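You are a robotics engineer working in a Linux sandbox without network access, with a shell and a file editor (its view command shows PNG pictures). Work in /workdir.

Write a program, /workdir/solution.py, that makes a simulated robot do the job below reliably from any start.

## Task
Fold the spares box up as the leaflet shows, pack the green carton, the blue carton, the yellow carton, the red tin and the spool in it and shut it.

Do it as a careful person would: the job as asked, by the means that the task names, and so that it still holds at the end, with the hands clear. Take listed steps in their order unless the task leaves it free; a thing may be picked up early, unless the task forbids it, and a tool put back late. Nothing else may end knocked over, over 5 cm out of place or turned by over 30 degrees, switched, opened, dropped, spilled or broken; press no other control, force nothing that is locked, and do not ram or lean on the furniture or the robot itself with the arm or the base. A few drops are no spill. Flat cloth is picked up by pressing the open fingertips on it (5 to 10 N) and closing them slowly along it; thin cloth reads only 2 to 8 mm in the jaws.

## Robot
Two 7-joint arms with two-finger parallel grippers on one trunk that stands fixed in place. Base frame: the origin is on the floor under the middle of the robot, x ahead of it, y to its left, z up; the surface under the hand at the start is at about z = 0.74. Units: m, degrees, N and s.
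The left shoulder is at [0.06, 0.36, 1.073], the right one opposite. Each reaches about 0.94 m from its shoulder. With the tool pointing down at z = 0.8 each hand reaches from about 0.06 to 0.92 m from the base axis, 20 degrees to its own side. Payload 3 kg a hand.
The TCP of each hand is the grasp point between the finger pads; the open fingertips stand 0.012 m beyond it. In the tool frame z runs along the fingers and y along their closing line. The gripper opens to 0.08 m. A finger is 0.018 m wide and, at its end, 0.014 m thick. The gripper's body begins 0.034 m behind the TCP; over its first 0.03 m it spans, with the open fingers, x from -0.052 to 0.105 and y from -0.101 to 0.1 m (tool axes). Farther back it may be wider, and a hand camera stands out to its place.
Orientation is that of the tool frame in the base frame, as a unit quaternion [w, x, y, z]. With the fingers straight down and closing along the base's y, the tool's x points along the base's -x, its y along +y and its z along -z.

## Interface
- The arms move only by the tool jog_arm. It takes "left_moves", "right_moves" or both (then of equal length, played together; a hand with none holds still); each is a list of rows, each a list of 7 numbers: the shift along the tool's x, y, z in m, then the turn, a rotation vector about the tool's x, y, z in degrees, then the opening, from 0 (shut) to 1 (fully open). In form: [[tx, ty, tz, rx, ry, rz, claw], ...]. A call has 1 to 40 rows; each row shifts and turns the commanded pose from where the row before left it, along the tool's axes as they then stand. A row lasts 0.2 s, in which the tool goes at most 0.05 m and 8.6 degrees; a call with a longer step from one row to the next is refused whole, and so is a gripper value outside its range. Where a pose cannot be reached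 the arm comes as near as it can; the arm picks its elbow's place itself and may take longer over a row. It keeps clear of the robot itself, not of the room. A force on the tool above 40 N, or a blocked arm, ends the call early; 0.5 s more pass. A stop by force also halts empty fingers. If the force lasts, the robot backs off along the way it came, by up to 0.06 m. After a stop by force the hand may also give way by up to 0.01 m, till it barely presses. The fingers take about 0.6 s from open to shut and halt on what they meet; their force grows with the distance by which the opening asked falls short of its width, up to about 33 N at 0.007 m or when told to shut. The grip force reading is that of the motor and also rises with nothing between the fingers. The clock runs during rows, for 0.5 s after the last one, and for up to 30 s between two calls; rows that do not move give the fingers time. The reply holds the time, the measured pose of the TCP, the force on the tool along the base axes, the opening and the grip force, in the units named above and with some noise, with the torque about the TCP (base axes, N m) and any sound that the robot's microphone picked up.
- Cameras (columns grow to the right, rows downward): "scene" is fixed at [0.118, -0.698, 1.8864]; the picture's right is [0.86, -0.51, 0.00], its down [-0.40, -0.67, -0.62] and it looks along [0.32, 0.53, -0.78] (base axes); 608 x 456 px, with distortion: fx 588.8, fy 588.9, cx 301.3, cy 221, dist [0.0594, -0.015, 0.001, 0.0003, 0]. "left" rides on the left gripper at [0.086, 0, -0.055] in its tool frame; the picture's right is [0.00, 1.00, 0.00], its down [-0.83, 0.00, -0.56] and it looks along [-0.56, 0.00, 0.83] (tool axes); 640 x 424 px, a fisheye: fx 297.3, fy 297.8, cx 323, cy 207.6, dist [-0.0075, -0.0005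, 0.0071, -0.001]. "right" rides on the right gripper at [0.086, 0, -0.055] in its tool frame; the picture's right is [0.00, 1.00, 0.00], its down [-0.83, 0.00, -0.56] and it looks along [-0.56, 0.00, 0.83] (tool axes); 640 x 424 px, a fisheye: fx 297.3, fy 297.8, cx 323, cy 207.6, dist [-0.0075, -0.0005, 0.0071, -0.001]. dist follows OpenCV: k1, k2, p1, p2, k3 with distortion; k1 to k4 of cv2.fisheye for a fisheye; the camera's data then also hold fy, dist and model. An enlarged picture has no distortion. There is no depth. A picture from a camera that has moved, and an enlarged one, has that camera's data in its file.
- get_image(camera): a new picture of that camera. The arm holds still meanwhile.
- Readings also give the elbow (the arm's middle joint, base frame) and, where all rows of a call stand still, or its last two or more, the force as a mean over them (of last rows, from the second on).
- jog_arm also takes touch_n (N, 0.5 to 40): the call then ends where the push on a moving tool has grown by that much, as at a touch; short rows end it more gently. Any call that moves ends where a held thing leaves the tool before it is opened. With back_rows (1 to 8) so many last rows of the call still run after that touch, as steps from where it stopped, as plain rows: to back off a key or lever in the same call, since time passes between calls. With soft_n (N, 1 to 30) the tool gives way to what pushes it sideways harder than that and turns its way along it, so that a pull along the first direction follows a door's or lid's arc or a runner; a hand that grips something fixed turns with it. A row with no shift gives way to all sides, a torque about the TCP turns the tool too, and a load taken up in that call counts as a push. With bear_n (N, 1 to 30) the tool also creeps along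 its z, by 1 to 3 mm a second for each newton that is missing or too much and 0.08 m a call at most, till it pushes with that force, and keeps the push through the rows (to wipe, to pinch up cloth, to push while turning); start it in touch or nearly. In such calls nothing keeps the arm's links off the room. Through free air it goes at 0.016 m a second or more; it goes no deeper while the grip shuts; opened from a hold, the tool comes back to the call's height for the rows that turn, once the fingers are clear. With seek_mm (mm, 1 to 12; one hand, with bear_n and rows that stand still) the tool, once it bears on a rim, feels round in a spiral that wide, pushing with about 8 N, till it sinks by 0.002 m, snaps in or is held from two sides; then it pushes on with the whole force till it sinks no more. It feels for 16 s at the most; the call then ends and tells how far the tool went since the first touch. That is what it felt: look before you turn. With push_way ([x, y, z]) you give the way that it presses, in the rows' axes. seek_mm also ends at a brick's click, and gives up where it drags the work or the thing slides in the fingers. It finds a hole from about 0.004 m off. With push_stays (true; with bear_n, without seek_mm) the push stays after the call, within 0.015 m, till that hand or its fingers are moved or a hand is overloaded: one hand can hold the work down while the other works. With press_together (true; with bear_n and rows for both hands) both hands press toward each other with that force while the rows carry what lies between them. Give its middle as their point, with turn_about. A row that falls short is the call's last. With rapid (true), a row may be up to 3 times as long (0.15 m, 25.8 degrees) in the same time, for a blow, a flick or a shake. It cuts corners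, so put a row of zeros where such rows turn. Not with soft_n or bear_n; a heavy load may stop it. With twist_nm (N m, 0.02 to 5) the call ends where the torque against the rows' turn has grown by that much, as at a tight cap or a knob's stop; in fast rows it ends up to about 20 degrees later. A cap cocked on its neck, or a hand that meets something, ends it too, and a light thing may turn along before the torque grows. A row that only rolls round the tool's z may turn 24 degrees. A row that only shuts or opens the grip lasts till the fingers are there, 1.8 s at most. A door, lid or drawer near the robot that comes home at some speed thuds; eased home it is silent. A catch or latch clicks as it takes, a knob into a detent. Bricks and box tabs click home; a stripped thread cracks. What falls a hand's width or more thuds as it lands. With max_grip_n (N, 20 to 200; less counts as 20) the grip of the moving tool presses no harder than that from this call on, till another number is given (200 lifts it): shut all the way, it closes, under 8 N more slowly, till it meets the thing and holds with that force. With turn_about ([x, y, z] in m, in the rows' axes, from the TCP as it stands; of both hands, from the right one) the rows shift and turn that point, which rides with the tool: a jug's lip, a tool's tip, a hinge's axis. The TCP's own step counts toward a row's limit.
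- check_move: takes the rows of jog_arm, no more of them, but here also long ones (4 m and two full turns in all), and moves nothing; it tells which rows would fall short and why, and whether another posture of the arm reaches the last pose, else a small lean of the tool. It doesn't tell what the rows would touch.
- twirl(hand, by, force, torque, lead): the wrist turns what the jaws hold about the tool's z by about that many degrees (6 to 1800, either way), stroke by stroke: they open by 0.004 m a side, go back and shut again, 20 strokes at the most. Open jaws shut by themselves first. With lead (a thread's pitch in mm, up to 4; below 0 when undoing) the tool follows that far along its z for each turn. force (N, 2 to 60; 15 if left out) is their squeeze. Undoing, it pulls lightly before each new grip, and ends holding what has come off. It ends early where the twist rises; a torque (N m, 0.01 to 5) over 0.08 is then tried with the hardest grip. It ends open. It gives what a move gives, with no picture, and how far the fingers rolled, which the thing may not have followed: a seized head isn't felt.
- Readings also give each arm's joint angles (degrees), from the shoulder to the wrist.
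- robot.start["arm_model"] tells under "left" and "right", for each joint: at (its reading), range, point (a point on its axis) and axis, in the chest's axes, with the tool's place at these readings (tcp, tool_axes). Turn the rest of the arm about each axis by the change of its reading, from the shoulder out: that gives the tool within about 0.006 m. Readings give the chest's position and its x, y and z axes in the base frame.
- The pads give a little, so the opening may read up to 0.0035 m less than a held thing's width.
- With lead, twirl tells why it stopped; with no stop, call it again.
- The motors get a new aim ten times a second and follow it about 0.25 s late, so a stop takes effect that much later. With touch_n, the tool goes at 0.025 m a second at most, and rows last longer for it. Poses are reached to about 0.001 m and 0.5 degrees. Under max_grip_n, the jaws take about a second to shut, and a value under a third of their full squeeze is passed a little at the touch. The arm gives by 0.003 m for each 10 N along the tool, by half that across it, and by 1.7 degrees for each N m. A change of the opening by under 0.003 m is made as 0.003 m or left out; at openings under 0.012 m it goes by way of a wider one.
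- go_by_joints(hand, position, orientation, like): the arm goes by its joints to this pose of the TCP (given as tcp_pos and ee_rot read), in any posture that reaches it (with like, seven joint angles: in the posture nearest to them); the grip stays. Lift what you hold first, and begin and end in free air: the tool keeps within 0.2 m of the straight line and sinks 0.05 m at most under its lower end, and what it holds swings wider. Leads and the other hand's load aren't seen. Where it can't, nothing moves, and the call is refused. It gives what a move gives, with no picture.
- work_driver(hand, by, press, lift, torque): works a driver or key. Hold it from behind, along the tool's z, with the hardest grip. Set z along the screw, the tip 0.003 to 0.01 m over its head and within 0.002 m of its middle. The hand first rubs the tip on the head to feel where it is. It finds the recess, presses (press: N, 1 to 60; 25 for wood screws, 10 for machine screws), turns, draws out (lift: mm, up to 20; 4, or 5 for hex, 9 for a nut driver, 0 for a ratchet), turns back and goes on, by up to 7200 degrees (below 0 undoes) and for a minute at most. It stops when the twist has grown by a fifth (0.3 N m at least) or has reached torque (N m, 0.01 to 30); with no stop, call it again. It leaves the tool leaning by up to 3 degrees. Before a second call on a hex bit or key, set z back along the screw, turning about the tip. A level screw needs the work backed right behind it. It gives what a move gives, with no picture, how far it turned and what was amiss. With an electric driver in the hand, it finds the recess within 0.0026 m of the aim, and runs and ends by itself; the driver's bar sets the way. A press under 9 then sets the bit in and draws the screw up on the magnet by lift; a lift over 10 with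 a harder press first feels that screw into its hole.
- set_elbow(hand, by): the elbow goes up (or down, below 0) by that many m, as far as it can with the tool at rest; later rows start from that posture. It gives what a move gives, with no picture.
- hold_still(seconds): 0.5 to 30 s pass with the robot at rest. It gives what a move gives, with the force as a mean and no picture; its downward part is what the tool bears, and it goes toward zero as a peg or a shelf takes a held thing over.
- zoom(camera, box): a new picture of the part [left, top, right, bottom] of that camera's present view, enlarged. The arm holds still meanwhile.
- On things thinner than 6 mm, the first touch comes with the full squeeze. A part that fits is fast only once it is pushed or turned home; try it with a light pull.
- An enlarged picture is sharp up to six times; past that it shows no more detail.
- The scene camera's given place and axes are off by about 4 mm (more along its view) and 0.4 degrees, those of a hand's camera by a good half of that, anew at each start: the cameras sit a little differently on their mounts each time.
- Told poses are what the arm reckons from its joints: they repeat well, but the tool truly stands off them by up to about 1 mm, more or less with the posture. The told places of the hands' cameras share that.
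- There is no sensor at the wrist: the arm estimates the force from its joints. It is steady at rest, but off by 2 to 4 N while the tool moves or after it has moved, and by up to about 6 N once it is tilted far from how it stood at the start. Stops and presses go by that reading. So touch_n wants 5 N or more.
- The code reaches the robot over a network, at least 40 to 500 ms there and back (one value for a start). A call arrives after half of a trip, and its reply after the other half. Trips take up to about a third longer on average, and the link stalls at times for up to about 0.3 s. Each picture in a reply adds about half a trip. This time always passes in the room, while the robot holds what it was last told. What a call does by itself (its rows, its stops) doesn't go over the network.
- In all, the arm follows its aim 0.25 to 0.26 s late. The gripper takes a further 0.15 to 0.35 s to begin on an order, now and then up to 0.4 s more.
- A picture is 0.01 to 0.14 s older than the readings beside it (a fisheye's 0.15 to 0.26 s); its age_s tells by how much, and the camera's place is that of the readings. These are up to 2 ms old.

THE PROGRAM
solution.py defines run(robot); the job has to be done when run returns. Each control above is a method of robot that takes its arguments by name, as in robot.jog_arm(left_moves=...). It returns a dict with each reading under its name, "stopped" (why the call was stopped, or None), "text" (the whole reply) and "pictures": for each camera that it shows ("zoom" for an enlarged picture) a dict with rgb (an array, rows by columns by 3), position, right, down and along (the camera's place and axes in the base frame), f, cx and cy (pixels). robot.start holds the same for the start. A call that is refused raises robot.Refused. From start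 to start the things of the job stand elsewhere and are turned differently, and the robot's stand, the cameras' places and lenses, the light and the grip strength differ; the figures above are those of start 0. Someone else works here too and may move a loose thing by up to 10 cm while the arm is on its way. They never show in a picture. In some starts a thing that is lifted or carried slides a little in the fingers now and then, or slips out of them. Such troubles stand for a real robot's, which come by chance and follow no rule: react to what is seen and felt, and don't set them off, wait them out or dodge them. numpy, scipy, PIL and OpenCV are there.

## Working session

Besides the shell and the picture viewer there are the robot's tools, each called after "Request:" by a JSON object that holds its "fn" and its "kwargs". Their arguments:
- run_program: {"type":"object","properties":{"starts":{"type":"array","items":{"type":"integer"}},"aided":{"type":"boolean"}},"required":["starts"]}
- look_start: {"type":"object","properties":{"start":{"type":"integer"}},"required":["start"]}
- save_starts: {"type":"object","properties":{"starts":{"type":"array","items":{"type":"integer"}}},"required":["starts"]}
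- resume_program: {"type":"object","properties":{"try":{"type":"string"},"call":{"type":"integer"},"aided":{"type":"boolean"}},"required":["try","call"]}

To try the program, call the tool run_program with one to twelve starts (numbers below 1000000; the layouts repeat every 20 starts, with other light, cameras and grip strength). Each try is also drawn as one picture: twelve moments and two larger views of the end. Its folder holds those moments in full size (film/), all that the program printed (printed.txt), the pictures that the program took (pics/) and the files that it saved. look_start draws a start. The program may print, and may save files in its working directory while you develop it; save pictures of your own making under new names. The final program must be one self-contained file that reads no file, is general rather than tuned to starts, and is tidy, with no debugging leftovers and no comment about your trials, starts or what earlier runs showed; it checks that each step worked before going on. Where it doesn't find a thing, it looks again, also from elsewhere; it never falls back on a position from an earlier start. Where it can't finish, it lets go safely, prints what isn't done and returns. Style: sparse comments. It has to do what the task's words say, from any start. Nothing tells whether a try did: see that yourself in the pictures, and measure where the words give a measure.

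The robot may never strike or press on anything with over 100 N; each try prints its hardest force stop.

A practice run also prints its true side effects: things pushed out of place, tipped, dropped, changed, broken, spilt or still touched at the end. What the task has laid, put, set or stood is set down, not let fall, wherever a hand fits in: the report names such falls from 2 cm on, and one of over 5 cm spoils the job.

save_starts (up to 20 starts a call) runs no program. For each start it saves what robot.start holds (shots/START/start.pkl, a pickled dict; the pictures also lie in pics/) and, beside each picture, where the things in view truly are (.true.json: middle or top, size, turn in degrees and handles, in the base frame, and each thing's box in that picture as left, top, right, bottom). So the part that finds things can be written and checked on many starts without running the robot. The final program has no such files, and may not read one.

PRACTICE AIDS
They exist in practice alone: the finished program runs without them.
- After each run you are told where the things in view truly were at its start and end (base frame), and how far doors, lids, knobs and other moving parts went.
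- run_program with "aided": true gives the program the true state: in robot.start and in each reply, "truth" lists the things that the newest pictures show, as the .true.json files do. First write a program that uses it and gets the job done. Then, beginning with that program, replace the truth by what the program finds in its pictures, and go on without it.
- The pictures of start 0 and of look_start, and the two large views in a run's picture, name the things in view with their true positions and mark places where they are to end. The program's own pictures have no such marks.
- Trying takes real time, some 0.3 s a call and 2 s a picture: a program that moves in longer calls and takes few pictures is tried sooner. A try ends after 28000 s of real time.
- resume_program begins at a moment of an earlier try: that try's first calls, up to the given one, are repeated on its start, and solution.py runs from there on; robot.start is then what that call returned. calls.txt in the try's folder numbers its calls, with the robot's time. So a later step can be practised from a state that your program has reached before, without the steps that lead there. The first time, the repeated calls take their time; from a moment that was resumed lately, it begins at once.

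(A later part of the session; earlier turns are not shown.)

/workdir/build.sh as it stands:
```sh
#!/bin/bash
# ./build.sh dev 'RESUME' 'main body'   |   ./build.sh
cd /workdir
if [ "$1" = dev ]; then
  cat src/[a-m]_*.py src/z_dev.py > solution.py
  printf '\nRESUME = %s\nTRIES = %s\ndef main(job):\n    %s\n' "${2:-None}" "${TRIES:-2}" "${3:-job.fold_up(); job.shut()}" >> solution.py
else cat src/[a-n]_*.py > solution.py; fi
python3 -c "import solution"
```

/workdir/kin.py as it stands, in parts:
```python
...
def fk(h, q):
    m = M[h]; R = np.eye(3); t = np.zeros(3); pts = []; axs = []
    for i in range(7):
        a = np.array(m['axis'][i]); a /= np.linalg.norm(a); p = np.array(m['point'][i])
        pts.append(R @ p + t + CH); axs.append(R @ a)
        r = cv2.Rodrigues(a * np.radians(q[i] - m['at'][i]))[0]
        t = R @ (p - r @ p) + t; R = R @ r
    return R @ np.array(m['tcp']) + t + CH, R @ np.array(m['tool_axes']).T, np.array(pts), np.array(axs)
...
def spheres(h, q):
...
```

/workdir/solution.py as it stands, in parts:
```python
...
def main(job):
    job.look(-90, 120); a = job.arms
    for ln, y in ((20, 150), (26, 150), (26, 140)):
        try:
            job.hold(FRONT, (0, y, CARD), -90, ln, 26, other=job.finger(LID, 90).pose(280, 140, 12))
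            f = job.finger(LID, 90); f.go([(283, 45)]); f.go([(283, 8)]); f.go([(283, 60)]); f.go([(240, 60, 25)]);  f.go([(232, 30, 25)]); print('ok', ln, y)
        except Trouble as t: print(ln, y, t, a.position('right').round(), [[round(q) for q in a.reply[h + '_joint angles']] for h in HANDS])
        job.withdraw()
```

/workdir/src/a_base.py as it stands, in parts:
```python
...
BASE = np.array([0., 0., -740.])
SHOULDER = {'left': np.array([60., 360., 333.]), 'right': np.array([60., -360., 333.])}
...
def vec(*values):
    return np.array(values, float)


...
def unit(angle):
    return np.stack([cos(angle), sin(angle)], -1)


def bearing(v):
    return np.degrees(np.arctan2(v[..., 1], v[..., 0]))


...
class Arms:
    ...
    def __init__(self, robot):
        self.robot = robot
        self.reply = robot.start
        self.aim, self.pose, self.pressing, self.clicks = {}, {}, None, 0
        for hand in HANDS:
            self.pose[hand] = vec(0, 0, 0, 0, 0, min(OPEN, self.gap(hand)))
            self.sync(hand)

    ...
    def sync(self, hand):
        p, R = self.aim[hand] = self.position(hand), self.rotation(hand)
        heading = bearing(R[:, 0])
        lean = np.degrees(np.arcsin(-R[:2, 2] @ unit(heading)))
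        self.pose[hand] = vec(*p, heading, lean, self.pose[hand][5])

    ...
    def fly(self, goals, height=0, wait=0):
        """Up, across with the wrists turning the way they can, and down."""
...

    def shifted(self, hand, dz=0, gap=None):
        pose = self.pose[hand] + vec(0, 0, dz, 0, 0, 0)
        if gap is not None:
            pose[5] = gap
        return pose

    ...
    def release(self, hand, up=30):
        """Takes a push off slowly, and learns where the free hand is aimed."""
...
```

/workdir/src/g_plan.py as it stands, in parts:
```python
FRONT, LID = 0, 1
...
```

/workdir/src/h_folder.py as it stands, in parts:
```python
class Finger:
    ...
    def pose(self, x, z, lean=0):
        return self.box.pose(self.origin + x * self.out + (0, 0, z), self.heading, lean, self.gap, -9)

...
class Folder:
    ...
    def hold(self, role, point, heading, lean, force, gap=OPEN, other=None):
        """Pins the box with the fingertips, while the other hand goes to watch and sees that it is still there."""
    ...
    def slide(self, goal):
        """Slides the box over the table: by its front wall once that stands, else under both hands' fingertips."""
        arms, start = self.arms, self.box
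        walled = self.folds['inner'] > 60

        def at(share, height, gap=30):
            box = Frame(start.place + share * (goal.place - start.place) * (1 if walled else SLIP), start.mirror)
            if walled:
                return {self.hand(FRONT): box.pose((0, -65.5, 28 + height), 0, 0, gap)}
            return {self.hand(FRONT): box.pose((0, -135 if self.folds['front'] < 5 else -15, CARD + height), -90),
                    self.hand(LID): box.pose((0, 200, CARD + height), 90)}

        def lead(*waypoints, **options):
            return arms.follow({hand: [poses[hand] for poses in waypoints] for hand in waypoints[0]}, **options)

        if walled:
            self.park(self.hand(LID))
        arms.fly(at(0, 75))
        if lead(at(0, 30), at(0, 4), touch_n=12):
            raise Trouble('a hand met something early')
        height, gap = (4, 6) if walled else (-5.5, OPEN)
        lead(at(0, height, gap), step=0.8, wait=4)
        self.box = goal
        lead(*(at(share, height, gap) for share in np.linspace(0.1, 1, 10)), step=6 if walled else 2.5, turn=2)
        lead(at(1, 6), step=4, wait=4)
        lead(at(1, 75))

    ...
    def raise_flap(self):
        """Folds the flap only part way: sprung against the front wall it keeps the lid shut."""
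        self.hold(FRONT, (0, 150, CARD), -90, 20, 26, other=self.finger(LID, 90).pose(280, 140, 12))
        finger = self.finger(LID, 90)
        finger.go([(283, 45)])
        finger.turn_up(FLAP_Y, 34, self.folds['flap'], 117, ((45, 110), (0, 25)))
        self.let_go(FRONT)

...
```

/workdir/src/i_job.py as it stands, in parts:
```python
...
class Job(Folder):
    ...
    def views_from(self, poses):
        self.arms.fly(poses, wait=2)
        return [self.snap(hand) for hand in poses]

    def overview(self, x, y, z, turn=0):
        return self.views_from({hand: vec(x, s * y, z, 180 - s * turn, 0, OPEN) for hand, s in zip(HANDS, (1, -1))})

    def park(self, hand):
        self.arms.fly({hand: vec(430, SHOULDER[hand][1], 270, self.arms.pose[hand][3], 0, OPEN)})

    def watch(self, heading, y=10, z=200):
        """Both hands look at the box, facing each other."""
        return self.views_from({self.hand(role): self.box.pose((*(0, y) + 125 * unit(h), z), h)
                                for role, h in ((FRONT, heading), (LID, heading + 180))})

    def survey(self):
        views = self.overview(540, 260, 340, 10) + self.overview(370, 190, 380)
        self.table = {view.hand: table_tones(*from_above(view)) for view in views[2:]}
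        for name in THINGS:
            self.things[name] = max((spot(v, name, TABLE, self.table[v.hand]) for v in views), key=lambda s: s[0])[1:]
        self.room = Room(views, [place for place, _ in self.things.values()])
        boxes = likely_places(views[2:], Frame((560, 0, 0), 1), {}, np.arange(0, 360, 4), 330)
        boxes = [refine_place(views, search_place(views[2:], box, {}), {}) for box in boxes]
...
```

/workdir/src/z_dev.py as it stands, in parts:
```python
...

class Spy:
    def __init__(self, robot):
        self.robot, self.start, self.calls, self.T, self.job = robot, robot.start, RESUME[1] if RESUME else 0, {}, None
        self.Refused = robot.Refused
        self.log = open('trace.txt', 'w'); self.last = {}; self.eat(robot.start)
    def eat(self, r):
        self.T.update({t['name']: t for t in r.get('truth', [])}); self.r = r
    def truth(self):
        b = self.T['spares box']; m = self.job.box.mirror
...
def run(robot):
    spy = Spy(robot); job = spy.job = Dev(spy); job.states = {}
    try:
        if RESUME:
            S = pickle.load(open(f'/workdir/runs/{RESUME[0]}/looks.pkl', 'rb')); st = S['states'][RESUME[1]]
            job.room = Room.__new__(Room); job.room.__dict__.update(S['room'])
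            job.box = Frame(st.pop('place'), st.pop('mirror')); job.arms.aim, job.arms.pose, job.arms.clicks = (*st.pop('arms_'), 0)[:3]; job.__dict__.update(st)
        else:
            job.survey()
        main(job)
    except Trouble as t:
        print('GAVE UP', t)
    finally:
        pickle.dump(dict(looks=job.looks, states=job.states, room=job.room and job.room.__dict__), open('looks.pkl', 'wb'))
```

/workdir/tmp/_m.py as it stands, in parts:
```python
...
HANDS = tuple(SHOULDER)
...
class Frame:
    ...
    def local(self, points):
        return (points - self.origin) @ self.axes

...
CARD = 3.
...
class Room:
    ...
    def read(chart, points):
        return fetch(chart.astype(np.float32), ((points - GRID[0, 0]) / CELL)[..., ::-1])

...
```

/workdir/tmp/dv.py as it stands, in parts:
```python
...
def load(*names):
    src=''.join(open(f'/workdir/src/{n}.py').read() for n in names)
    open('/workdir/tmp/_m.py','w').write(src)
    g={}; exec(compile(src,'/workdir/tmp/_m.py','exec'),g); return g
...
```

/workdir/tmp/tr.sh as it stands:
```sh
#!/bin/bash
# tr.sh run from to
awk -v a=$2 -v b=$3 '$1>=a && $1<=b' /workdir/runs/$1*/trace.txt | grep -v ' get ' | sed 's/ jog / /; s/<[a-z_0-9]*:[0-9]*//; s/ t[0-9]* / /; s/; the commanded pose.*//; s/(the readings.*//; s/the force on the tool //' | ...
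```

Request:
{"fn": "resume_program", "kwargs": {"try": "063_start45", "call": 361, "aided": true}}

```text
start 45: the program crashed; ended at 609 s after 2 calls; force stops 0; side effects: none; picture: runs/065_start45/film.png
truly, at the start (base frame, m): spares box middle [0.562, 0.105, 0.741], turned -176.0 degrees; green carton middle [0.45, 0.51, 0.757], turned 46.0 degrees; spares box inside top [0.562, 0.104, 0.743], turned -176.0 degrees; blue carton middle [0.508, 0.455, 0.757], turned 46.0 degrees; yellow carton middle [0.563, 0.403, 0.756], turned 46.0 degrees; red tin middle [0.621, -0.268, 0.755], turned -67.0 degrees; spool middle [0.529, -0.307, 0.756], turned -67.0 degrees; grey spares tray middle [0.505, 0.458, 0.747], turned 46.0 degrees; spares box right back ear middle [0.457, 0.007, 0.741], turned to 0.0 degrees (shut 90.0, open 0.0); spares box right lid wing middle [0.473, -0.081, 0.741], turned to 0.0 degrees (shut 90.0, open 0.0); spares box right side middle [0.449, 0.097, 0.741], turned to 0.0 degrees (shut 90.0, open 0.0); spares box inner wall middle [0.551, 0.245, 0.741], turned to -0.0 degrees (shut 90.0, open 0.0); spares box lid middle [0.576, -0.07, 0.741], turned to -0.0 degrees (shut 90.0, open 0.0); spares box back wall middle [0.569, 0.015, 0.741], turned to -0.0 degrees (shut 90.0, open 0.0); spares box wall top middle [0.553, 0.221, 0.741], turned to -0.0 degrees (shut 90.0, open 0.0); spares box lid flap middle [0.582, -0.151, 0.741], turned to 0.0 degrees (shut 90.0, open 0.0)
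truly, at the end (base frame, m): spares box middle [0.558, 0.111, 0.742], turned 152.0 degrees; green carton middle [0.45, 0.51, 0.757], turned 46.0 degrees; spares box inside top [0.557, 0.11, 0.743], turned 152.0 degrees; blue carton middle [0.508, 0.455, 0.757], turned 46.0 degrees; yellow carton middle [0.563, 0.403, 0.756], turned 46.0 degrees; red tin middle [0.621, -0.268, 0.755], turned -67.0 degrees; spool middle [0.529, -0.307, 0.756], turned -67.0 degrees; spares box wall top middle [0.589, 0.17, 0.785], turned to 89.3 degrees (shut 90.0, open 0.0); spares box inner wall middle [0.587, 0.166, 0.763], turned to 89.8 degrees (shut 90.0, open 0.0); spares box front wall middle [0.591, 0.172, 0.763], turned to 89.3 degrees (shut 90.0, open 0.0); spares box right side middle [0.477, 0.155, 0.763], turned to 89.1 degrees (shut 90.0, open 0.0); spares box left side middle [0.639, 0.068, 0.763], turned to 89.0 degrees (shut 90.0, open 0.0); spares box lid flap middle [0.436, -0.115, 0.742], turned to 0.3 degrees (shut 90.0, open 0.0); spares box left back ear middle [0.585, 0.019, 0.763], turned to 83.0 degrees (shut 90.0, open 0.0); spares box right back ear middle [0.466, 0.082, 0.763], turned to 81.5 degrees (shut 90.0, open 0.0); spares box lid middle [0.475, -0.044, 0.742], turned to 0.1 degrees (shut 90.0, open 0.0)
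truly, parts that move: spares box right back ear turns from 90 (shut) to 0 (open) degrees: 0 at the start, 0 to 81.5 on the way, 81.5 at the end; spares box right lid wing turns from 90 (shut) to 0 (open) degrees: 0 at the start, 0 to 86.6 on the way, 86.6 at the end; spares box right side turns from 90 (shut) to 0 (open) degrees: 0 at the start, 0 to 89.1 on the way, 89.1 at the end; spares box inner wall turns from 90 (shut) to 0 (open) degrees: -0 at the start, -0 to 89.8 on the way, 89.8 at the end; spares box lid turns from 90 (shut) to 0 (open) degrees: -0 at the start, -0 to 0.1 on the way, 0.1 at the end; spares box back wall turns from 90 (shut) to 0 (open) degrees: -0 at the start, -0.1 to -0 on the way, -0.1 at the end; spares box wall top turns from 90 (shut) to 0 (open) degrees: -0 at the start, -0 to 89.3 on the way, 89.3 at the end; spares box lid flap turns from 90 (shut) to 0 (open) degrees: 0 at the start, 0 to 0.3 on the way, 0.3 at the end
Traceback (most recent call last):
  File "solution.py", line 1190, in run
    main(job)
    ~~~~^^^^^
  File "solution.py", line 1199, in main
    job.look(-90, 120); a = job.arms
    ~~~~~~~~^^^^^^^^^^
  File "solution.py", line 1164, in look
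    views = self.watch(*stance); self.record(('look', stance), views)
  File "solution.py", line 1043, in watch
    return self.views_from({self.hand(role): self.box.pose((*(0, y) + 125 * unit(h), z), h)
           ~~~~~~~~~~~~~~~^^^^^^^^^^^^^^^^^^^^^^^^^^^^^^^^^^^^^^^^^^^^^^^^^^^^^^^^^^^^^^^^^
  File "solution.py", line 1033, in views_from
    return [self.snap(hand) for hand in poses]
            ~~~~~~~~~^^^^^^
  File "solution.py", line 1029, in snap
    return View(hand, self.robot.get_image(camera=hand)['pictures'][hand], self.mounts[hand])
                      ~~~~~~~~~~~~~~~~~~~~^^^^^^^^^^^^^
  File "solution.py", line 1150, in call
    if 'reach' in s or name == 'get_image' and kw['camera'] == 'left': s += ' Q' + str([[round(a) for a in r[h + '_joint angles']] for h in HANDS])
                                                                                                           ~^^^^^^^^^^^^^^^^^^^^^
KeyError: 'left_joint angles'
```

```bash
cd /workdir && python3 -c "
import pickle
s=pickle.load(open('shots/0/start.pkl','rb')); print(list(s))"; python3 - <<'E'
p='/workdir/src/z_dev.py'; s=open(p).read()
s=s.replace("if 'reach' in s or name == 'get_image' and kw['camera'] == 'left': s += ' Q' + str([[round(a) for a in r[h + '_joint angles']] for h in HANDS])","if 'reach' in s or 'watch' in s and name == 'jog_arm': s += ' Q' + str(joints(r))")
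s=s.replace("class Spy:","def joints(r): return [[round(a) for a in v] for k, v in r.items() if 'joint' in k]\n\nclass Spy:")
s=s.replace("""    finally:
        pickle""","""    except Exception as e:
        import traceback; print('CRASH', repr(e), [(f.name, f.lineno) for f in traceback.extract_tb(e.__traceback__)][-4:])
    finally:
        pickle""")
open(p,'w').write(s)
p='/workdir/tmp/main_probe.txt'; s=open(p).read()
s=s.replace("[[round(q) for q in a.reply[h + '_joint angles']] for h in HANDS]","joints(a.reply)")
open(p,'w').write(s)
E
./build.sh dev '("063_start45",361)' "$(cat tmp/main_probe.txt)"
```

```text
['stopped', 'text', 't', 'left_tcp_pos', 'left_ee_rot', 'left_contact_force', 'left_torque', 'left_finger_gap', 'left_grasp_force', 'left_joint angles', 'left_elbow', 'right_tcp_pos', 'right_ee_rot', 'right_contact_force', 'right_torque', 'right_finger_gap', 'right_grasp_force', 'right_joint angles', 'right_elbow', 'chest position', 'chest axes', 'pictures', 'arm_model']
```

Request:
{"fn": "resume_program", "kwargs": {"try": "063_start45", "call": 361, "aided": true}}

```text
start 45: the program ran to its end; ended at 673 s after 44 calls; force stops 0; side effects: none; picture: runs/066_start45/film.png
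truly, at the start (base frame, m): spares box middle [0.562, 0.105, 0.741], turned -176.0 degrees; green carton middle [0.45, 0.51, 0.757], turned 46.0 degrees; spares box inside top [0.562, 0.104, 0.743], turned -176.0 degrees; blue carton middle [0.508, 0.455, 0.757], turned 46.0 degrees; yellow carton middle [0.563, 0.403, 0.756], turned 46.0 degrees; red tin middle [0.621, -0.268, 0.755], turned -67.0 degrees; spool middle [0.529, -0.307, 0.756], turned -67.0 degrees; grey spares tray middle [0.505, 0.458, 0.747], turned 46.0 degrees; spares box right back ear middle [0.457, 0.007, 0.741], turned to 0.0 degrees (shut 90.0, open 0.0); spares box right lid wing middle [0.473, -0.081, 0.741], turned to 0.0 degrees (shut 90.0, open 0.0); spares box right side middle [0.449, 0.097, 0.741], turned to 0.0 degrees (shut 90.0, open 0.0); spares box inner wall middle [0.551, 0.245, 0.741], turned to -0.0 degrees (shut 90.0, open 0.0); spares box lid middle [0.576, -0.07, 0.741], turned to -0.0 degrees (shut 90.0, open 0.0); spares box back wall middle [0.569, 0.015, 0.741], turned to -0.0 degrees (shut 90.0, open 0.0); spares box wall top middle [0.553, 0.221, 0.741], turned to -0.0 degrees (shut 90.0, open 0.0); spares box lid flap middle [0.582, -0.151, 0.741], turned to 0.0 degrees (shut 90.0, open 0.0)
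truly, at the end (base frame, m): spares box middle [0.558, 0.112, 0.742], turned 152.0 degrees; spares box inside top [0.557, 0.111, 0.743], turned 152.0 degrees; yellow carton middle [0.563, 0.403, 0.756], turned 46.0 degrees; red tin middle [0.621, -0.268, 0.755], turned -67.0 degrees; spool middle [0.529, -0.307, 0.756], turned -67.0 degrees; spares box back wall middle [0.515, 0.032, 0.742], turned to -0.0 degrees (shut 90.0, open 0.0); spares box right back ear middle [0.466, 0.083, 0.763], turned to 81.4 degrees (shut 90.0, open 0.0); spares box lid middle [0.475, -0.043, 0.742], turned to 0.0 degrees (shut 90.0, open 0.0); spares box left back ear middle [0.585, 0.019, 0.763], turned to 83.0 degrees (shut 90.0, open 0.0); spares box right lid wing middle [0.396, -0.004, 0.758], turned to 86.6 degrees (shut 90.0, open 0.0); spares box lid flap middle [0.436, -0.115, 0.742], turned to 0.3 degrees (shut 90.0, open 0.0); spares box left lid wing middle [0.551, -0.087, 0.758], turned to 85.8 degrees (shut 90.0, open 0.0); spares box right side middle [0.477, 0.156, 0.763], turned to 89.0 degrees (shut 90.0, open 0.0); spares box left side middle [0.639, 0.068, 0.763], turned to 89.0 degrees (shut 90.0, open 0.0); spares box wall top middle [0.59, 0.17, 0.785], turned to 89.2 degrees (shut 90.0, open 0.0); spares box inner wall middle [0.588, 0.167, 0.763], turned to 89.8 degrees (shut 90.0, open 0.0)
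truly, parts that move: spares box right back ear turns from 90 (shut) to 0 (open) degrees: 0 at the start, 0 to 81.5 on the way, 81.4 at the end; spares box right lid wing turns from 90 (shut) to 0 (open) degrees: 0 at the start, 0 to 86.6 on the way, 86.6 at the end; spares box right side turns from 90 (shut) to 0 (open) degrees: 0 at the start, 0 to 89.1 on the way, 89 at the end; spares box inner wall turns from 90 (shut) to 0 (open) degrees: -0 at the start, -0 to 89.8 on the way, 89.8 at the end; spares box lid turns from 90 (shut) to 0 (open) degrees: -0 at the start, -0 to 0.2 on the way, 0 at the end; spares box back wall turns from 90 (shut) to 0 (open) degrees: -0 at the start, -0.1 to -0 on the way, -0 at the end; spares box wall top turns from 90 (shut) to 0 (open) degrees: -0 at the start, -0 to 89.3 on the way, 89.2 at the end; spares box lid flap turns from 90 (shut) to 0 (open) degrees: 0 at the start, 0 to 0.3 on the way, 0.3 at the end
20 150 a pose was out of reach [ 421. -147.   65.] [[-104, -45, 143, 115, 73, 46, -131], [7, 14, 20, 152, -18, 15, -19], [70, -50]]
ok 26 150
ok 26 140
```

```bash
cd /workdir && python3 - <<'E'
p='src/h_folder.py'; s=open(p).read()
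s=s.replace("self.hold(FRONT, (0, 150, CARD), -90, 20, 26,","self.hold(FRONT, (0, 150, CARD), -90, 25, 26,")
open(p,'w').write(s)
p='src/a_base.py'; s=open(p).read()
s=s.replace('''    def shifted(self''','''    def raise_elbow(self, hand):
        """Brings an elbow that has drifted aside back over the line from shoulder to wrist."""
        p, R = self.aim[hand]
        way = bearing(p - 207 * R[:, 2] - SHOULDER[hand])
        elbow = np.array(self.reply[hand + '_elbow']) * 1000 + BASE - SHOULDER[hand]
        if abs(elbow[:2] @ unit(way + 90)) > 110:
            with suppress(self.robot.Refused):
                self.reply = self.robot.set_elbow(hand=hand, by=0.2)
                self.sync(hand)

    def shifted(self''')
open(p,'w').write(s)
p='src/i_job.py'; s=open(p).read()
s=s.replace('''        self.arms.fly(poses, wait=2)
''','''        self.arms.fly(poses, wait=2)
        for hand in poses:
            self.arms.raise_elbow(hand)
''')
open(p,'w').write(s)
p='src/z_dev.py'; s=open(p).read()
s=s.replace("if 'joint' in k]","if 'joint angles' in k]").replace("if 'reach' in s or 'watch' in s and name == 'jog_arm': s += ' Q' + str(joints(r))","if 'reach' in s or 'watch' in s and name == 'jog_arm' or name == 'set_elbow': s += ' Q' + str(joints(r))\n            if name == 'set_elbow': s += r['text'][:300].replace('\\n', ' | ')")
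open(p,'w').write(s)
E
./build.sh dev '("063_start45",361)' 'job.make_room("lid"); job.step("fold the flap", (-90, 120), lambda: job.folds["flap"] > 42, job.raise_flap); job.step("raise the lid", (-90, 90, 240), lambda: job.folds["back"] > 20, job.raise_lid); job.shut()'
```

```text
(no output)
```

Request:
{"fn": "resume_program", "kwargs": {"try": "063_start45", "call": 361, "aided": true}}

```text
start 45: the program ran to its end; ended at 683 s after 52 calls; force stops 1, the hardest at 40 N; side effects: none; picture: runs/067_start45/film.png
truly, at the start (base frame, m): spares box middle [0.562, 0.105, 0.741], turned -176.0 degrees; green carton middle [0.45, 0.51, 0.757], turned 46.0 degrees; spares box inside top [0.562, 0.104, 0.743], turned -176.0 degrees; blue carton middle [0.508, 0.455, 0.757], turned 46.0 degrees; yellow carton middle [0.563, 0.403, 0.756], turned 46.0 degrees; red tin middle [0.621, -0.268, 0.755], turned -67.0 degrees; spool middle [0.529, -0.307, 0.756], turned -67.0 degrees; grey spares tray middle [0.505, 0.458, 0.747], turned 46.0 degrees; spares box right back ear middle [0.457, 0.007, 0.741], turned to 0.0 degrees (shut 90.0, open 0.0); spares box right lid wing middle [0.473, -0.081, 0.741], turned to 0.0 degrees (shut 90.0, open 0.0); spares box right side middle [0.449, 0.097, 0.741], turned to 0.0 degrees (shut 90.0, open 0.0); spares box inner wall middle [0.551, 0.245, 0.741], turned to -0.0 degrees (shut 90.0, open 0.0); spares box lid middle [0.576, -0.07, 0.741], turned to -0.0 degrees (shut 90.0, open 0.0); spares box back wall middle [0.569, 0.015, 0.741], turned to -0.0 degrees (shut 90.0, open 0.0); spares box wall top middle [0.553, 0.221, 0.741], turned to -0.0 degrees (shut 90.0, open 0.0); spares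 box lid flap middle [0.582, -0.151, 0.741], turned to 0.0 degrees (shut 90.0, open 0.0)
truly, at the end (base frame, m): spares box middle [0.565, 0.12, 0.742], turned 152.0 degrees; green carton middle [0.45, 0.51, 0.757], turned 46.0 degrees; spares box inside top [0.564, 0.118, 0.743], turned 152.0 degrees; blue carton middle [0.508, 0.455, 0.757], turned 46.0 degrees; yellow carton middle [0.563, 0.403, 0.756], turned 46.0 degrees; red tin middle [0.621, -0.268, 0.755], turned -67.0 degrees; spool middle [0.529, -0.307, 0.756], turned -67.0 degrees; spares box wall top middle [0.596, 0.178, 0.785], turned to 89.2 degrees (shut 90.0, open 0.0); spares box inner wall middle [0.594, 0.175, 0.763], turned to 89.8 degrees (shut 90.0, open 0.0); spares box front wall middle [0.598, 0.181, 0.763], turned to 89.3 degrees (shut 90.0, open 0.0); spares box left side middle [0.646, 0.076, 0.763], turned to 89.0 degrees (shut 90.0, open 0.0); spares box right side middle [0.484, 0.163, 0.763], turned to 89.0 degrees (shut 90.0, open 0.0); spares box lid flap middle [0.443, -0.107, 0.742], turned to 0.5 degrees (shut 90.0, open 0.0); spares box left back ear middle [0.592, 0.027, 0.763], turned to 83.0 degrees (shut 90.0, open 0.0); spares box right back ear middle [0.472, 0.091, 0.763], turned to 81.4 degrees (shut 90.0, open 0.0); spares box lid middle [0.481, -0.035, 0.742], turned to 0.0 degrees (shut 90.0, open 0.0)
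truly, parts that move: spares box right back ear turns from 90 (shut) to 0 (open) degrees: 0 at the start, 0 to 81.5 on the way, 81.4 at the end; spares box right lid wing turns from 90 (shut) to 0 (open) degrees: 0 at the start, 0 to 86.6 on the way, 86.6 at the end; spares box right side turns from 90 (shut) to 0 (open) degrees: 0 at the start, 0 to 89.1 on the way, 89 at the end; spares box inner wall turns from 90 (shut) to 0 (open) degrees: -0 at the start, -0 to 89.8 on the way, 89.8 at the end; spares box lid turns from 90 (shut) to 0 (open) degrees: -0 at the start, -0 to 0.1 on the way, 0 at the end; spares box back wall turns from 90 (shut) to 0 (open) degrees: -0 at the start, -0.1 to -0 on the way, -0 at the end; spares box wall top turns from 90 (shut) to 0 (open) degrees: -0 at the start, -0 to 89.3 on the way, 89.2 at the end; spares box lid flap turns from 90 (shut) to 0 (open) degrees: 0 at the start, 0 to 15.1 on the way, 0.5 at the end
fold the flap: a pose was out of reach
fold the flap: a pose was out of reach
GAVE UP could not fold the flap
```

```bash
cd /workdir && tmp/tr.sh 067_start45 361 392 420 | cut -c1-420
```

```text
362 fly:147 l[0.7,-4.9,211.9] e[0.7,0.1,-0.1] F[1,0,1] g80 r[-0.7,245.6,211.8] e[-0.7,0.6,-0.2] F[0,-1,2] g80 | fro=89 top=89 inn=90 ns=89 nfe=90 nbe=82 nw=87 fs=89 ffe=90 fbe=83 fw=86 box[0,0,0] Q[[-97,-19,121,124,22,48,-107],[-7,-6,40,143,5,41,-33]]
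365 fly:147 l[-0.2,152.8,92.2] e[-0.2,-0.3,-0.5] F[-1,-1,-1] g80 r[-1.0,291.9,150.6] e[-1.0,0.6,-0.3] F[0,1,1] g80 | box[0,0,0]
366 hold:817 l[-0.1,152.4,21.4] e[-0.1,-0.7,-0.3] F[-1,-1,1] g80 | box[0,0,0]
367 hold:819 l[0.1,152.1,18.1] e[0.1,-0.9,1.4] F[-1,-1,4] g80 | box[0,0,0]
368 press:172 l[-0.0,152.1,17.6] e[-0.0,-1.0,0.9] F[6,-1,23] g80 | box[0,0,0]
369 confirm:1182 r[-0.5,291.8,151.1] e[-0.5,0.5,0.2] F[1,1,1] g80 | box[0,0,0]
371 raise_flap:971 r[-0.8,292.1,58.5] e[-0.8,0.1,0.5] F[0,0,0] g80 | box[0,0,0]
372 feel_table:737 r[-0.6,292.0,17.1] e[-0.6,0.0,-0.4] F[0,1,1] g80 | box[0,0,0]
373 feel_table:738 r[-0.4,292.4,12.6] e[-0.4,0.4,4.6] F[0,-1,0] g80 | box[0,0,0] STOP stopped in row 9 (right hand): changed by as much as was asked
374 press:172 l[-0.1,152.1,17.6] e[0.0,0.0,0.0] F[7,-1,26] g80 | box[0,0,0]
375 preload:747 r[-0.5,286.8,15.1] e[-0.5,-0.2,0.0] F[1,-1,0] g80 | box[0,0,0]
376 preload:748 r[-0.6,284.5,14.6] e[-0.6,-0.5,0.4] F[0,0,0] g80 | box[0,0,0]
377 preload:751 r[-0.2,284.7,13.8] e[-0.2,0.2,0.5] F[0,0,0] g80 | box[0,0,0]
378 preload:753 r[-0.6,281.8,12.9] e[-0.6,2.8,-0.4] F[1,11,4] g80 | box[-0,-1,0]
379 preload:753 r[-1.1,281.2,13.1] e[-1.1,4.3,-0.2] F[1,13,5] g80 | box[-1,-2,0]
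380 turn_up:765 r[-0.9,278.0,22.9] e[-0.9,9.0,-8.4] F[-4,14,0] g80 | fla=15 box[-1,-4,0] // right hand out of reach,approached as far as the arm can: row 4 (row 4: the arm would meet the other arm; short by 0.005 m and 0.0 degrees) Q[[-106,-45,142,115,77,51,-136],[14,23,12,146,-25,12,-12]]
381 release:180 l[-1.3,149.2,18.1] e[0.4,0.2,-24.4] F[0,-2,1] g80 | fla=1 box[-2,-8,0] STOP stopped in row 2 (left hand): passed its limit at 40 N 
382 release:180 l[-1.9,148.4,29.1] e[-0.6,-0.8,-1.0] F[0,-1,-3] g80 | box[-2,-8,0]
383 withdraw:1097 l[12.9,122.4,89.2] e[0.7,0.5,0.1] F[-1,-2,1] g80 | box[-2,-8,0]
384 release:180 r[-0.2,271.9,49.8] e[-0.1,0.5,-0.0] F[-1,0,-1] g80 | box[-2,-8,0]
385 withdraw:1097 r[-14.5,298.3,109.7] e[-0.2,-0.1,-0.1] F[-1,0,0] g80 | box[-2,-8,0]
386 fly:147 l[-0.0,-4.0,212.7] e[-0.0,1.0,0.7] F[-1,-1,2] g80 r[-1.3,243.8,211.7] e[-1.3,-1.2,-0.3] F[0,-2,0] g80 | box[-2,-8,0] Q[[-88,-26,112,123,31,51,-113],[3,-5,30,143,4,42,-32]]
387 set raise_elbow:156 // left hand out of reach,approached as far as the arm can: row 1 Q[[-100,-17,125,124,19,48,-105],[3,-5,30,143,4,42,-32]]t: 645.5 | left_tcp_pos: [0.5599,0.1147,0.9524] | left_ee_rot: [0.0,0.857,0.516,0.002] | left_contact_force: [1.4,-1.1,0.7] | left_torque: [0.25,0.1,0.03] | left_finger_gap: 0.0798 | left_grasp_force: 0.0 | left_joint angles: [-100.2,-17.4,125.0,123.8,19.2,47.5,-105.0] | lef
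390 fly:147 l[0.5,152.7,93.6] e[0.5,-0.4,0.9] F[0,-2,0] g80 r[-0.3,289.9,151.1] e[-0.3,-1.4,0.2] F[0,0,0] g80 | box[0,0,0]
391 hold:817 l[1.2,153.7,22.3] e[1.2,0.7,0.6] F[0,-3,1] g80 | box[0,0,0]
392 hold:819 l[0.9,153.7,17.9] e[0.9,0.6,1.2] F[0,-1,2] g80 | box[0,0,0]
```

```bash
cd /workdir && python3 - <<'E'
import re
p='src/a_base.py'; s=open(p).read()
a=s.index('    def raise_elbow'); b=s.index('    def shifted(self')
s=s[:a]+'''    def park(self, hand):
        self.fly({hand: vec(430, SHOULDER[hand][1], 270, self.pose[hand][3], 0, self.pose[hand][5])})

    def untwist(self, hand):
        """Gives an arm whose shoulder has wound up its plain posture back."""
        if abs(self.reply[hand + '_joint angles'][2]) > 65:
            self.park(hand)
            reply = self.reply
            with suppress(self.robot.Refused):
                self.reply = self.robot.go_by_joints(
                    hand=hand, position=reply[hand + '_tcp_pos'], orientation=reply[hand + '_ee_rot'],
                    like=[0, -35, 0, 155, 0, 55, reply[hand + '_joint angles'][6]])
            self.sync(hand)

'''+s[b:]
open(p,'w').write(s)
p='src/i_job.py'; s=open(p).read()
s=s.replace('''        self.arms.fly(poses, wait=2)
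        for hand in poses:
            self.arms.raise_elbow(hand)
''','''        for hand in poses:
            self.arms.untwist(hand)
        self.arms.fly(poses, wait=2)
''')
a=s.index('    def park(self'); b=s.index('    def watch(self')
s=s[:a]+s[b:]
s=s.replace('''        for hand in HANDS:
            with suppress(Trouble):
                self.arms.release(hand, 25)''','''        for hand in sorted(HANDS, key=lambda hand: hand == self.arms.pressing[0]):
            with suppress(Trouble):
                self.arms.release(hand, 25)''')
open(p,'w').write(s)
p='src/a_base.py'; s=open(p).read()
s=s.replace("self.pressing, self.clicks = {}, {}, None, 0","self.pressing, self.clicks = {}, {}, (None, 0), 0")
open(p,'w').write(s)
p='src/h_folder.py'; s=open(p).read()
s=s.replace("self.park(self.hand(LID))","arms.park(self.hand(LID))")
open(p,'w').write(s)
p='src/z_dev.py'; s=open(p).read()
s=s.replace("or name == 'set_elbow'","or name == 'go_by_joints'").replace("            if name == 'set_elbow': s += r['text'][:300].replace('\\n', ' | ')\n","")
open(p,'w').write(s)
E
./build.sh dev '("063_start45",361)' 'job.make_room("lid"); job.step("fold the flap", (-90, 120), lambda: job.folds["flap"] > 42, job.raise_flap); job.step("raise the lid", (-90, 90, 240), lambda: job.folds["back"] > 20, job.raise_lid); job.shut()'
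```

```text
(no output)
```

Request:
{"fn": "resume_program", "kwargs": {"try": "063_start45", "call": 361, "aided": true}}

```text
start 45: the program ran to its end; ended at 738 s after 83 calls; force stops 0; side effects: none; picture: runs/068_start45/film.png
truly, at the start (base frame, m): spares box middle [0.562, 0.105, 0.741], turned -176.0 degrees; green carton middle [0.45, 0.51, 0.757], turned 46.0 degrees; spares box inside top [0.562, 0.104, 0.743], turned -176.0 degrees; blue carton middle [0.508, 0.455, 0.757], turned 46.0 degrees; yellow carton middle [0.563, 0.403, 0.756], turned 46.0 degrees; red tin middle [0.621, -0.268, 0.755], turned -67.0 degrees; spool middle [0.529, -0.307, 0.756], turned -67.0 degrees; grey spares tray middle [0.505, 0.458, 0.747], turned 46.0 degrees; spares box right back ear middle [0.457, 0.007, 0.741], turned to 0.0 degrees (shut 90.0, open 0.0); spares box right lid wing middle [0.473, -0.081, 0.741], turned to 0.0 degrees (shut 90.0, open 0.0); spares box right side middle [0.449, 0.097, 0.741], turned to 0.0 degrees (shut 90.0, open 0.0); spares box inner wall middle [0.551, 0.245, 0.741], turned to -0.0 degrees (shut 90.0, open 0.0); spares box lid middle [0.576, -0.07, 0.741], turned to -0.0 degrees (shut 90.0, open 0.0); spares box back wall middle [0.569, 0.015, 0.741], turned to -0.0 degrees (shut 90.0, open 0.0); spares box wall top middle [0.553, 0.221, 0.741], turned to -0.0 degrees (shut 90.0, open 0.0); spares box lid flap middle [0.582, -0.151, 0.741], turned to 0.0 degrees (shut 90.0, open 0.0)
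truly, at the end (base frame, m): green carton middle [0.45, 0.51, 0.757], turned 46.0 degrees; spares box inside top [0.56, 0.108, 0.743], turned 152.0 degrees; blue carton middle [0.508, 0.455, 0.757], turned 46.0 degrees; yellow carton middle [0.563, 0.403, 0.756], turned 46.0 degrees; red tin middle [0.621, -0.268, 0.755], turned -67.0 degrees; spool middle [0.529, -0.307, 0.756], turned -67.0 degrees; spares box wall top middle [0.592, 0.168, 0.785], turned to 89.2 degrees (shut 90.0, open 0.0); spares box lid middle [0.558, 0.105, 0.781], turned to 94.2 degrees (shut 90.0, open 0.0); spares box inner wall middle [0.59, 0.165, 0.763], turned to 89.9 degrees (shut 90.0, open 0.0); spares box front wall middle [0.594, 0.171, 0.763], turned to 89.3 degrees (shut 90.0, open 0.0); spares box lid flap middle [0.589, 0.161, 0.761], turned to 85.7 degrees (shut 90.0, open 0.0); spares box left lid wing middle [0.636, 0.065, 0.765], turned to 87.5 degrees (shut 90.0, open 0.0); spares box left side middle [0.642, 0.066, 0.763], turned to 89.5 degrees (shut 90.0, open 0.0); spares box right side middle [0.48, 0.153, 0.763], turned to 89.5 degrees (shut 90.0, open 0.0); spares box back wall middle [0.528, 0.049, 0.763], turned to 88.8 degrees (shut 90.0, open 0.0); spares box leaflet middle [0.871, 0.107, 0.873], turned -73.0 degrees
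truly, parts that move: spares box right back ear turns from 90 (shut) to 0 (open) degrees: 0 at the start, 0 to 90 on the way, 89.4 at the end; spares box right lid wing turns from 90 (shut) to 0 (open) degrees: 0 at the start, 0 to 87.5 on the way, 87.5 at the end; spares box right side turns from 90 (shut) to 0 (open) degrees: 0 at the start, 0 to 89.5 on the way, 89.5 at the end; spares box inner wall turns from 90 (shut) to 0 (open) degrees: -0 at the start, -0 to 89.9 on the way, 89.9 at the end; spares box lid turns from 90 (shut) to 0 (open) degrees: -0 at the start, -0 to 94.2 on the way, 94.2 at the end; spares box back wall turns from 90 (shut) to 0 (open) degrees: -0 at the start, -0.1 to 90.6 on the way, 88.8 at the end; spares box wall top turns from 90 (shut) to 0 (open) degrees: -0 at the start, -0 to 89.3 on the way, 89.2 at the end; spares box lid flap turns from 90 (shut) to 0 (open) degrees: 0 at the start, 0 to 108 on the way, 85.7 at the end
366 fold the flap -> fla=53
raise the lid: a pose was out of reach
420 shut the lid -> bac=89 lid=94 fla=86 nbe=89 fbe=89
```

```bash
cd /workdir && grep -E "reach|Q\[" runs/068*/trace.txt | sed 's/ e\[[^]]*\]//g; s/ F\[[^]]*\]//g' | cut -c1-380; tmp/tr.sh 068 396 445 170 | sed 's/ e\[[^]]*\]//g'
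```

```text
363 t609 go_ untwist:158<watch:1056 Q[[-12,-28,12,156,7,52,-34],[-12,22,42,115,-18,50,-113]]
364 t613 jog fly:147<watch:1056 l[-0.1,-4.8,213.2] g80 r[-0.2,245.5,211.8] g80 | box[0,0,0] Q[[7,11,20,124,-5,46,-88],[-6,-6,40,144,6,41,-33]]
394 t658 jog fly:147<watch:1056 l[0.8,-4.7,212.0] g80 r[-0.3,244.7,211.8] g80 | box[-0,-1,0] Q[[4,11,22,125,-6,45,-88],[-7,-6,41,143,6,41,-32]]
397 t660 jog fly:147<watch:1056 l[1.3,-34.4,251.6] g80 r[0.1,213.7,251.1] g80 | box[0,0,0] Q[[2,7,21,122,-4,51,-93],[-6,-5,41,136,5,48,-30]]
410 t684 jog raise_lid:991<act2:1189 r[0.4,84.5,163.8] g80 | bac=69 lid=28 box[-1,0,0] // right hand out of reach,approached as far as the arm can: row 22 (row 22: the arm would meet the other arm; short by 0.016 m and 0.0 degrees) Q[[2,37,18,120,14,28,-114],[15,20,25,129,3,12,-27]]
415 t694 jog fly:147<watch:1056 l[0.8,-36.3,252.4] g80 r[1.0,214.7,251.6] g80 | lid=9 box[0,0,0] Q[[1,8,22,122,-3,51,-93],[6,-5,30,136,4,48,-29]]
418 t696 jog fly:147<watch:1056 l[1.2,-57.0,251.8] g80 r[1.1,194.9,251.2] g80 | box[0,0,0] Q[[0,8,22,122,-3,51,-95],[6,-2,31,133,1,48,-26]]
442 t738 jog fly:147<watch:1056 l[-0.1,-55.1,252.1] g80 r[0.7,193.8,252.2] g80 | box[-0,2,0] Q[[8,8,13,121,-2,51,-96],[46,-1,-10,132,0,49,-26]]
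397 fly:147 l[1.3,-34.4,251.6] F[0,0,1] g80 r[0.1,213.7,251.1] F[0,0,1] g80 | box[0,0,0] Q[[2,7,21,122,-4,51,-93],[-6,-5,41,136,5,48,-30]
400 fly:147 l[0.8,-29.9,93.0] F[0,0,2] g80 r[0.4,287.9,203.0] F[0,-2,0] g80 | box[0,0,0]
401 hold:821 l[0.5,-29.7,20.9] F[0,0,0] g80 | box[0,0,0]
402 hold:823 l[0.3,-30.1,17.1] F[-2,0,3] g80 | box[0,0,0]
403 press:176 l[0.2,-29.8,16.3] F[5,1,21] g80 | box[0,0,0]
404 confirm:1182 r[-0.1,288.2,201.9] F[0,-1,0] g80 | box[0,0,0]
406 raise_lid:983 r[-0.6,296.4,19.2] F[-2,0,2] g80 | box[0,0,0]
407 raise_lid:984 r[-0.2,218.9,116.6] F[0,3,-2] g80 | bac=21 lid=19 fla=62 box[-1,-0,0]
408 raise_lid:987 r[-0.1,277.2,52.8] F[-1,-1,0] g80 | lid=4 fla=53 box[-1,0,0]
409 raise_lid:990 r[-0.1,277.1,17.9] F[-2,-1,0] g80 | box[-1,0,0]
410 raise_lid:991 r[0.4,84.5,163.8] F[1,2,0] g80 | bac=69 lid=28 box[-1,0,0] // right hand out of reach,approached as far as the arm can: row 22 (row 22: 
411 release:184 r[-0.2,84.8,188.8] F[-1,0,-1] g80 | bac=67 lid=23 nbe=88 box[-1,0,0]
412 withdraw:1098 r[-14.3,111.0,248.3] F[1,-3,-2] g80 | bac=25 nbe=82 box[-1,0,0]
413 release:184 l[-0.1,-29.5,32.1] F[0,-2,-1] g80 | box[0,0,0]
414 withdraw:1098 l[14.9,-55.9,91.3] F[-1,0,0] g80 | box[0,0,0]
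415 fly:147 l[0.8,-36.3,252.4] F[0,-1,2] g80 r[1.0,214.7,251.6] F[0,0,0] g80 | lid=9 box[0,0,0] Q[[1,8,22,122,-3,51,-93],[6,-5,30,136,4,4
418 fly:147 l[1.2,-57.0,251.8] F[-1,0,2] g80 r[1.1,194.9,251.2] F[0,0,-1] g80 | box[0,0,0] Q[[0,8,22,122,-3,51,-95],[6,-2,31,133,1,48,-2
421 fly:147 l[0.9,-68.6,135.7] F[1,-3,0] g80 r[1.2,258.7,213.0] F[0,1,0] g80 | box[0,0,0]
422 hold:821 l[0.7,-68.7,64.6] F[0,-2,1] g80 | box[0,0,0]
423 hold:823 l[0.7,-68.8,60.6] F[1,-2,5] g80 | box[0,0,0]
424 press:176 l[0.5,-69.1,60.2] F[7,-1,22] g80 | box[-1,-0,0]
425 confirm:1182 r[1.4,258.7,213.2] F[0,0,-1] g80 | box[-1,-0,0]
427 shut_lid:1011 r[1.2,237.8,79.6] F[0,-1,0] g80 | box[0,0,0] tilt1
428 shut_lid:1014 r[1.6,29.1,108.8] F[1,2,4] g80 | bac=91 lid=44 nbe=90 box[-1,0,0]
429 release:184 l[1.8,-68.1,71.0] F[-1,-3,-2] g80 | box[-2,-1,0]
430 shut_lid:1016 l[-0.6,-133.5,119.3] F[-2,0,0] g80 | fbe=90 box[-1,-2,0]
431 shut_lid:1017 r[1.0,26.8,79.9] F[0,-1,4] g80 | lid=64 box[-2,-1,0]
432 confirm:1182 l[-0.6,-132.6,119.6] F[0,0,0] g80 | box[-2,-1,0]
434 shut_lid:1020 l[-0.2,-102.4,79.6] F[0,-2,0] g80 | box[0,0,0]
435 shut_lid:1021 l[-0.5,-69.4,60.0] F[-2,-5,0] g80 | lid=62 fla=92 box[0,-1,0]
436 shut_lid:1022 r[2.1,27.4,60.4] F[0,0,6] g80 | bac=89 lid=92 fla=88 box[-0,2,0]
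437 shut_lid:1023 l[-0.5,-74.0,60.9] F[-2,0,1] g80 | box[-0,2,0]
438 shut_lid:1024 l[-0.1,-180.8,131.5] F[-1,0,0] g80 | box[-0,2,0]
439 shut_lid:1025 r[2.2,27.2,58.6] F[-1,2,14] g80 | lid=94 fla=86 fw=88 box[-0,2,0]
440 shut_lid:1026 r[2.8,27.3,72.3] F[0,2,-2] g80 | box[-0,2,0]
441 shut_lid:1027 r[3.0,27.4,171.6] F[-1,0,0] g80 | box[-0,2,0]
442 fly:147 l[-0.1,-55.1,252.1] F[0,-1,2] g80 r[0.7,193.8,252.2] F[0,-1,0] g80 | box[-0,2,0] Q[[8,8,13,121,-2,51,-96],[46,-1,-10,132,0,49
```

```bash
cd /workdir && cat > tmp/k2.py <<'E'
import sys; sys.path.insert(0,'/workdir'); sys.path.insert(0,'/workdir/tmp')
from kin import *
import dv
g=dv.load('a_base'); box=g['Frame']((560,109,152),1)
def show(ql,qr):
    a,b=spheres('left',ql),spheres('right',qr)
    d=np.linalg.norm(a[:,None,:3]-b[None,:,:3],axis=-1)-a[:,None,3]-b[None,:,3]
    for k in np.argsort(d.ravel())[:4]:
        i,j=np.unravel_index(k,d.shape); print(i,j,round(d[i,j]*1000),box.local(a[i,:3]*1000-(0,0,740)).round(),box.local(b[j,:3]*1000-(0,0,740)).round())
    print([box.local(fk(h,q)[0]*1000-(0,0,740)).round() for h,q in (('left',ql),('right',qr))])
show([2,37,18,120,14,28,-114],[15,20,25,129,3,12,-27])
show([-106,-45,142,115,77,51,-136],[14,23,12,146,-25,12,-12])
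E
python3 tmp/k2.py
```

```text
35 18 62 [ 72. -46. 234.] [ -0.  64. 234.]
35 19 68 [ 72. -46. 234.] [ -0.  70. 248.]
35 8 72 [ 72. -46. 234.] [ 80. 100. 219.]
35 7 73 [ 72. -46. 234.] [ 60. 100. 219.]
[array([ -2., -35.,  21.]), array([ -0.,  80., 168.])]
18 18 38 [ -1. 160.  88.] [ -6. 234.  82.]
18 19 39 [ -1. 160.  88.] [ -6. 234.  97.]
19 19 45 [ -1. 154. 101.] [ -6. 234.  97.]
35 32 45 [ 47. 130. 241.] [ 47. 222. 162.]
[array([ -1., 147.,  21.]), array([ -6., 274.,  27.])]
```

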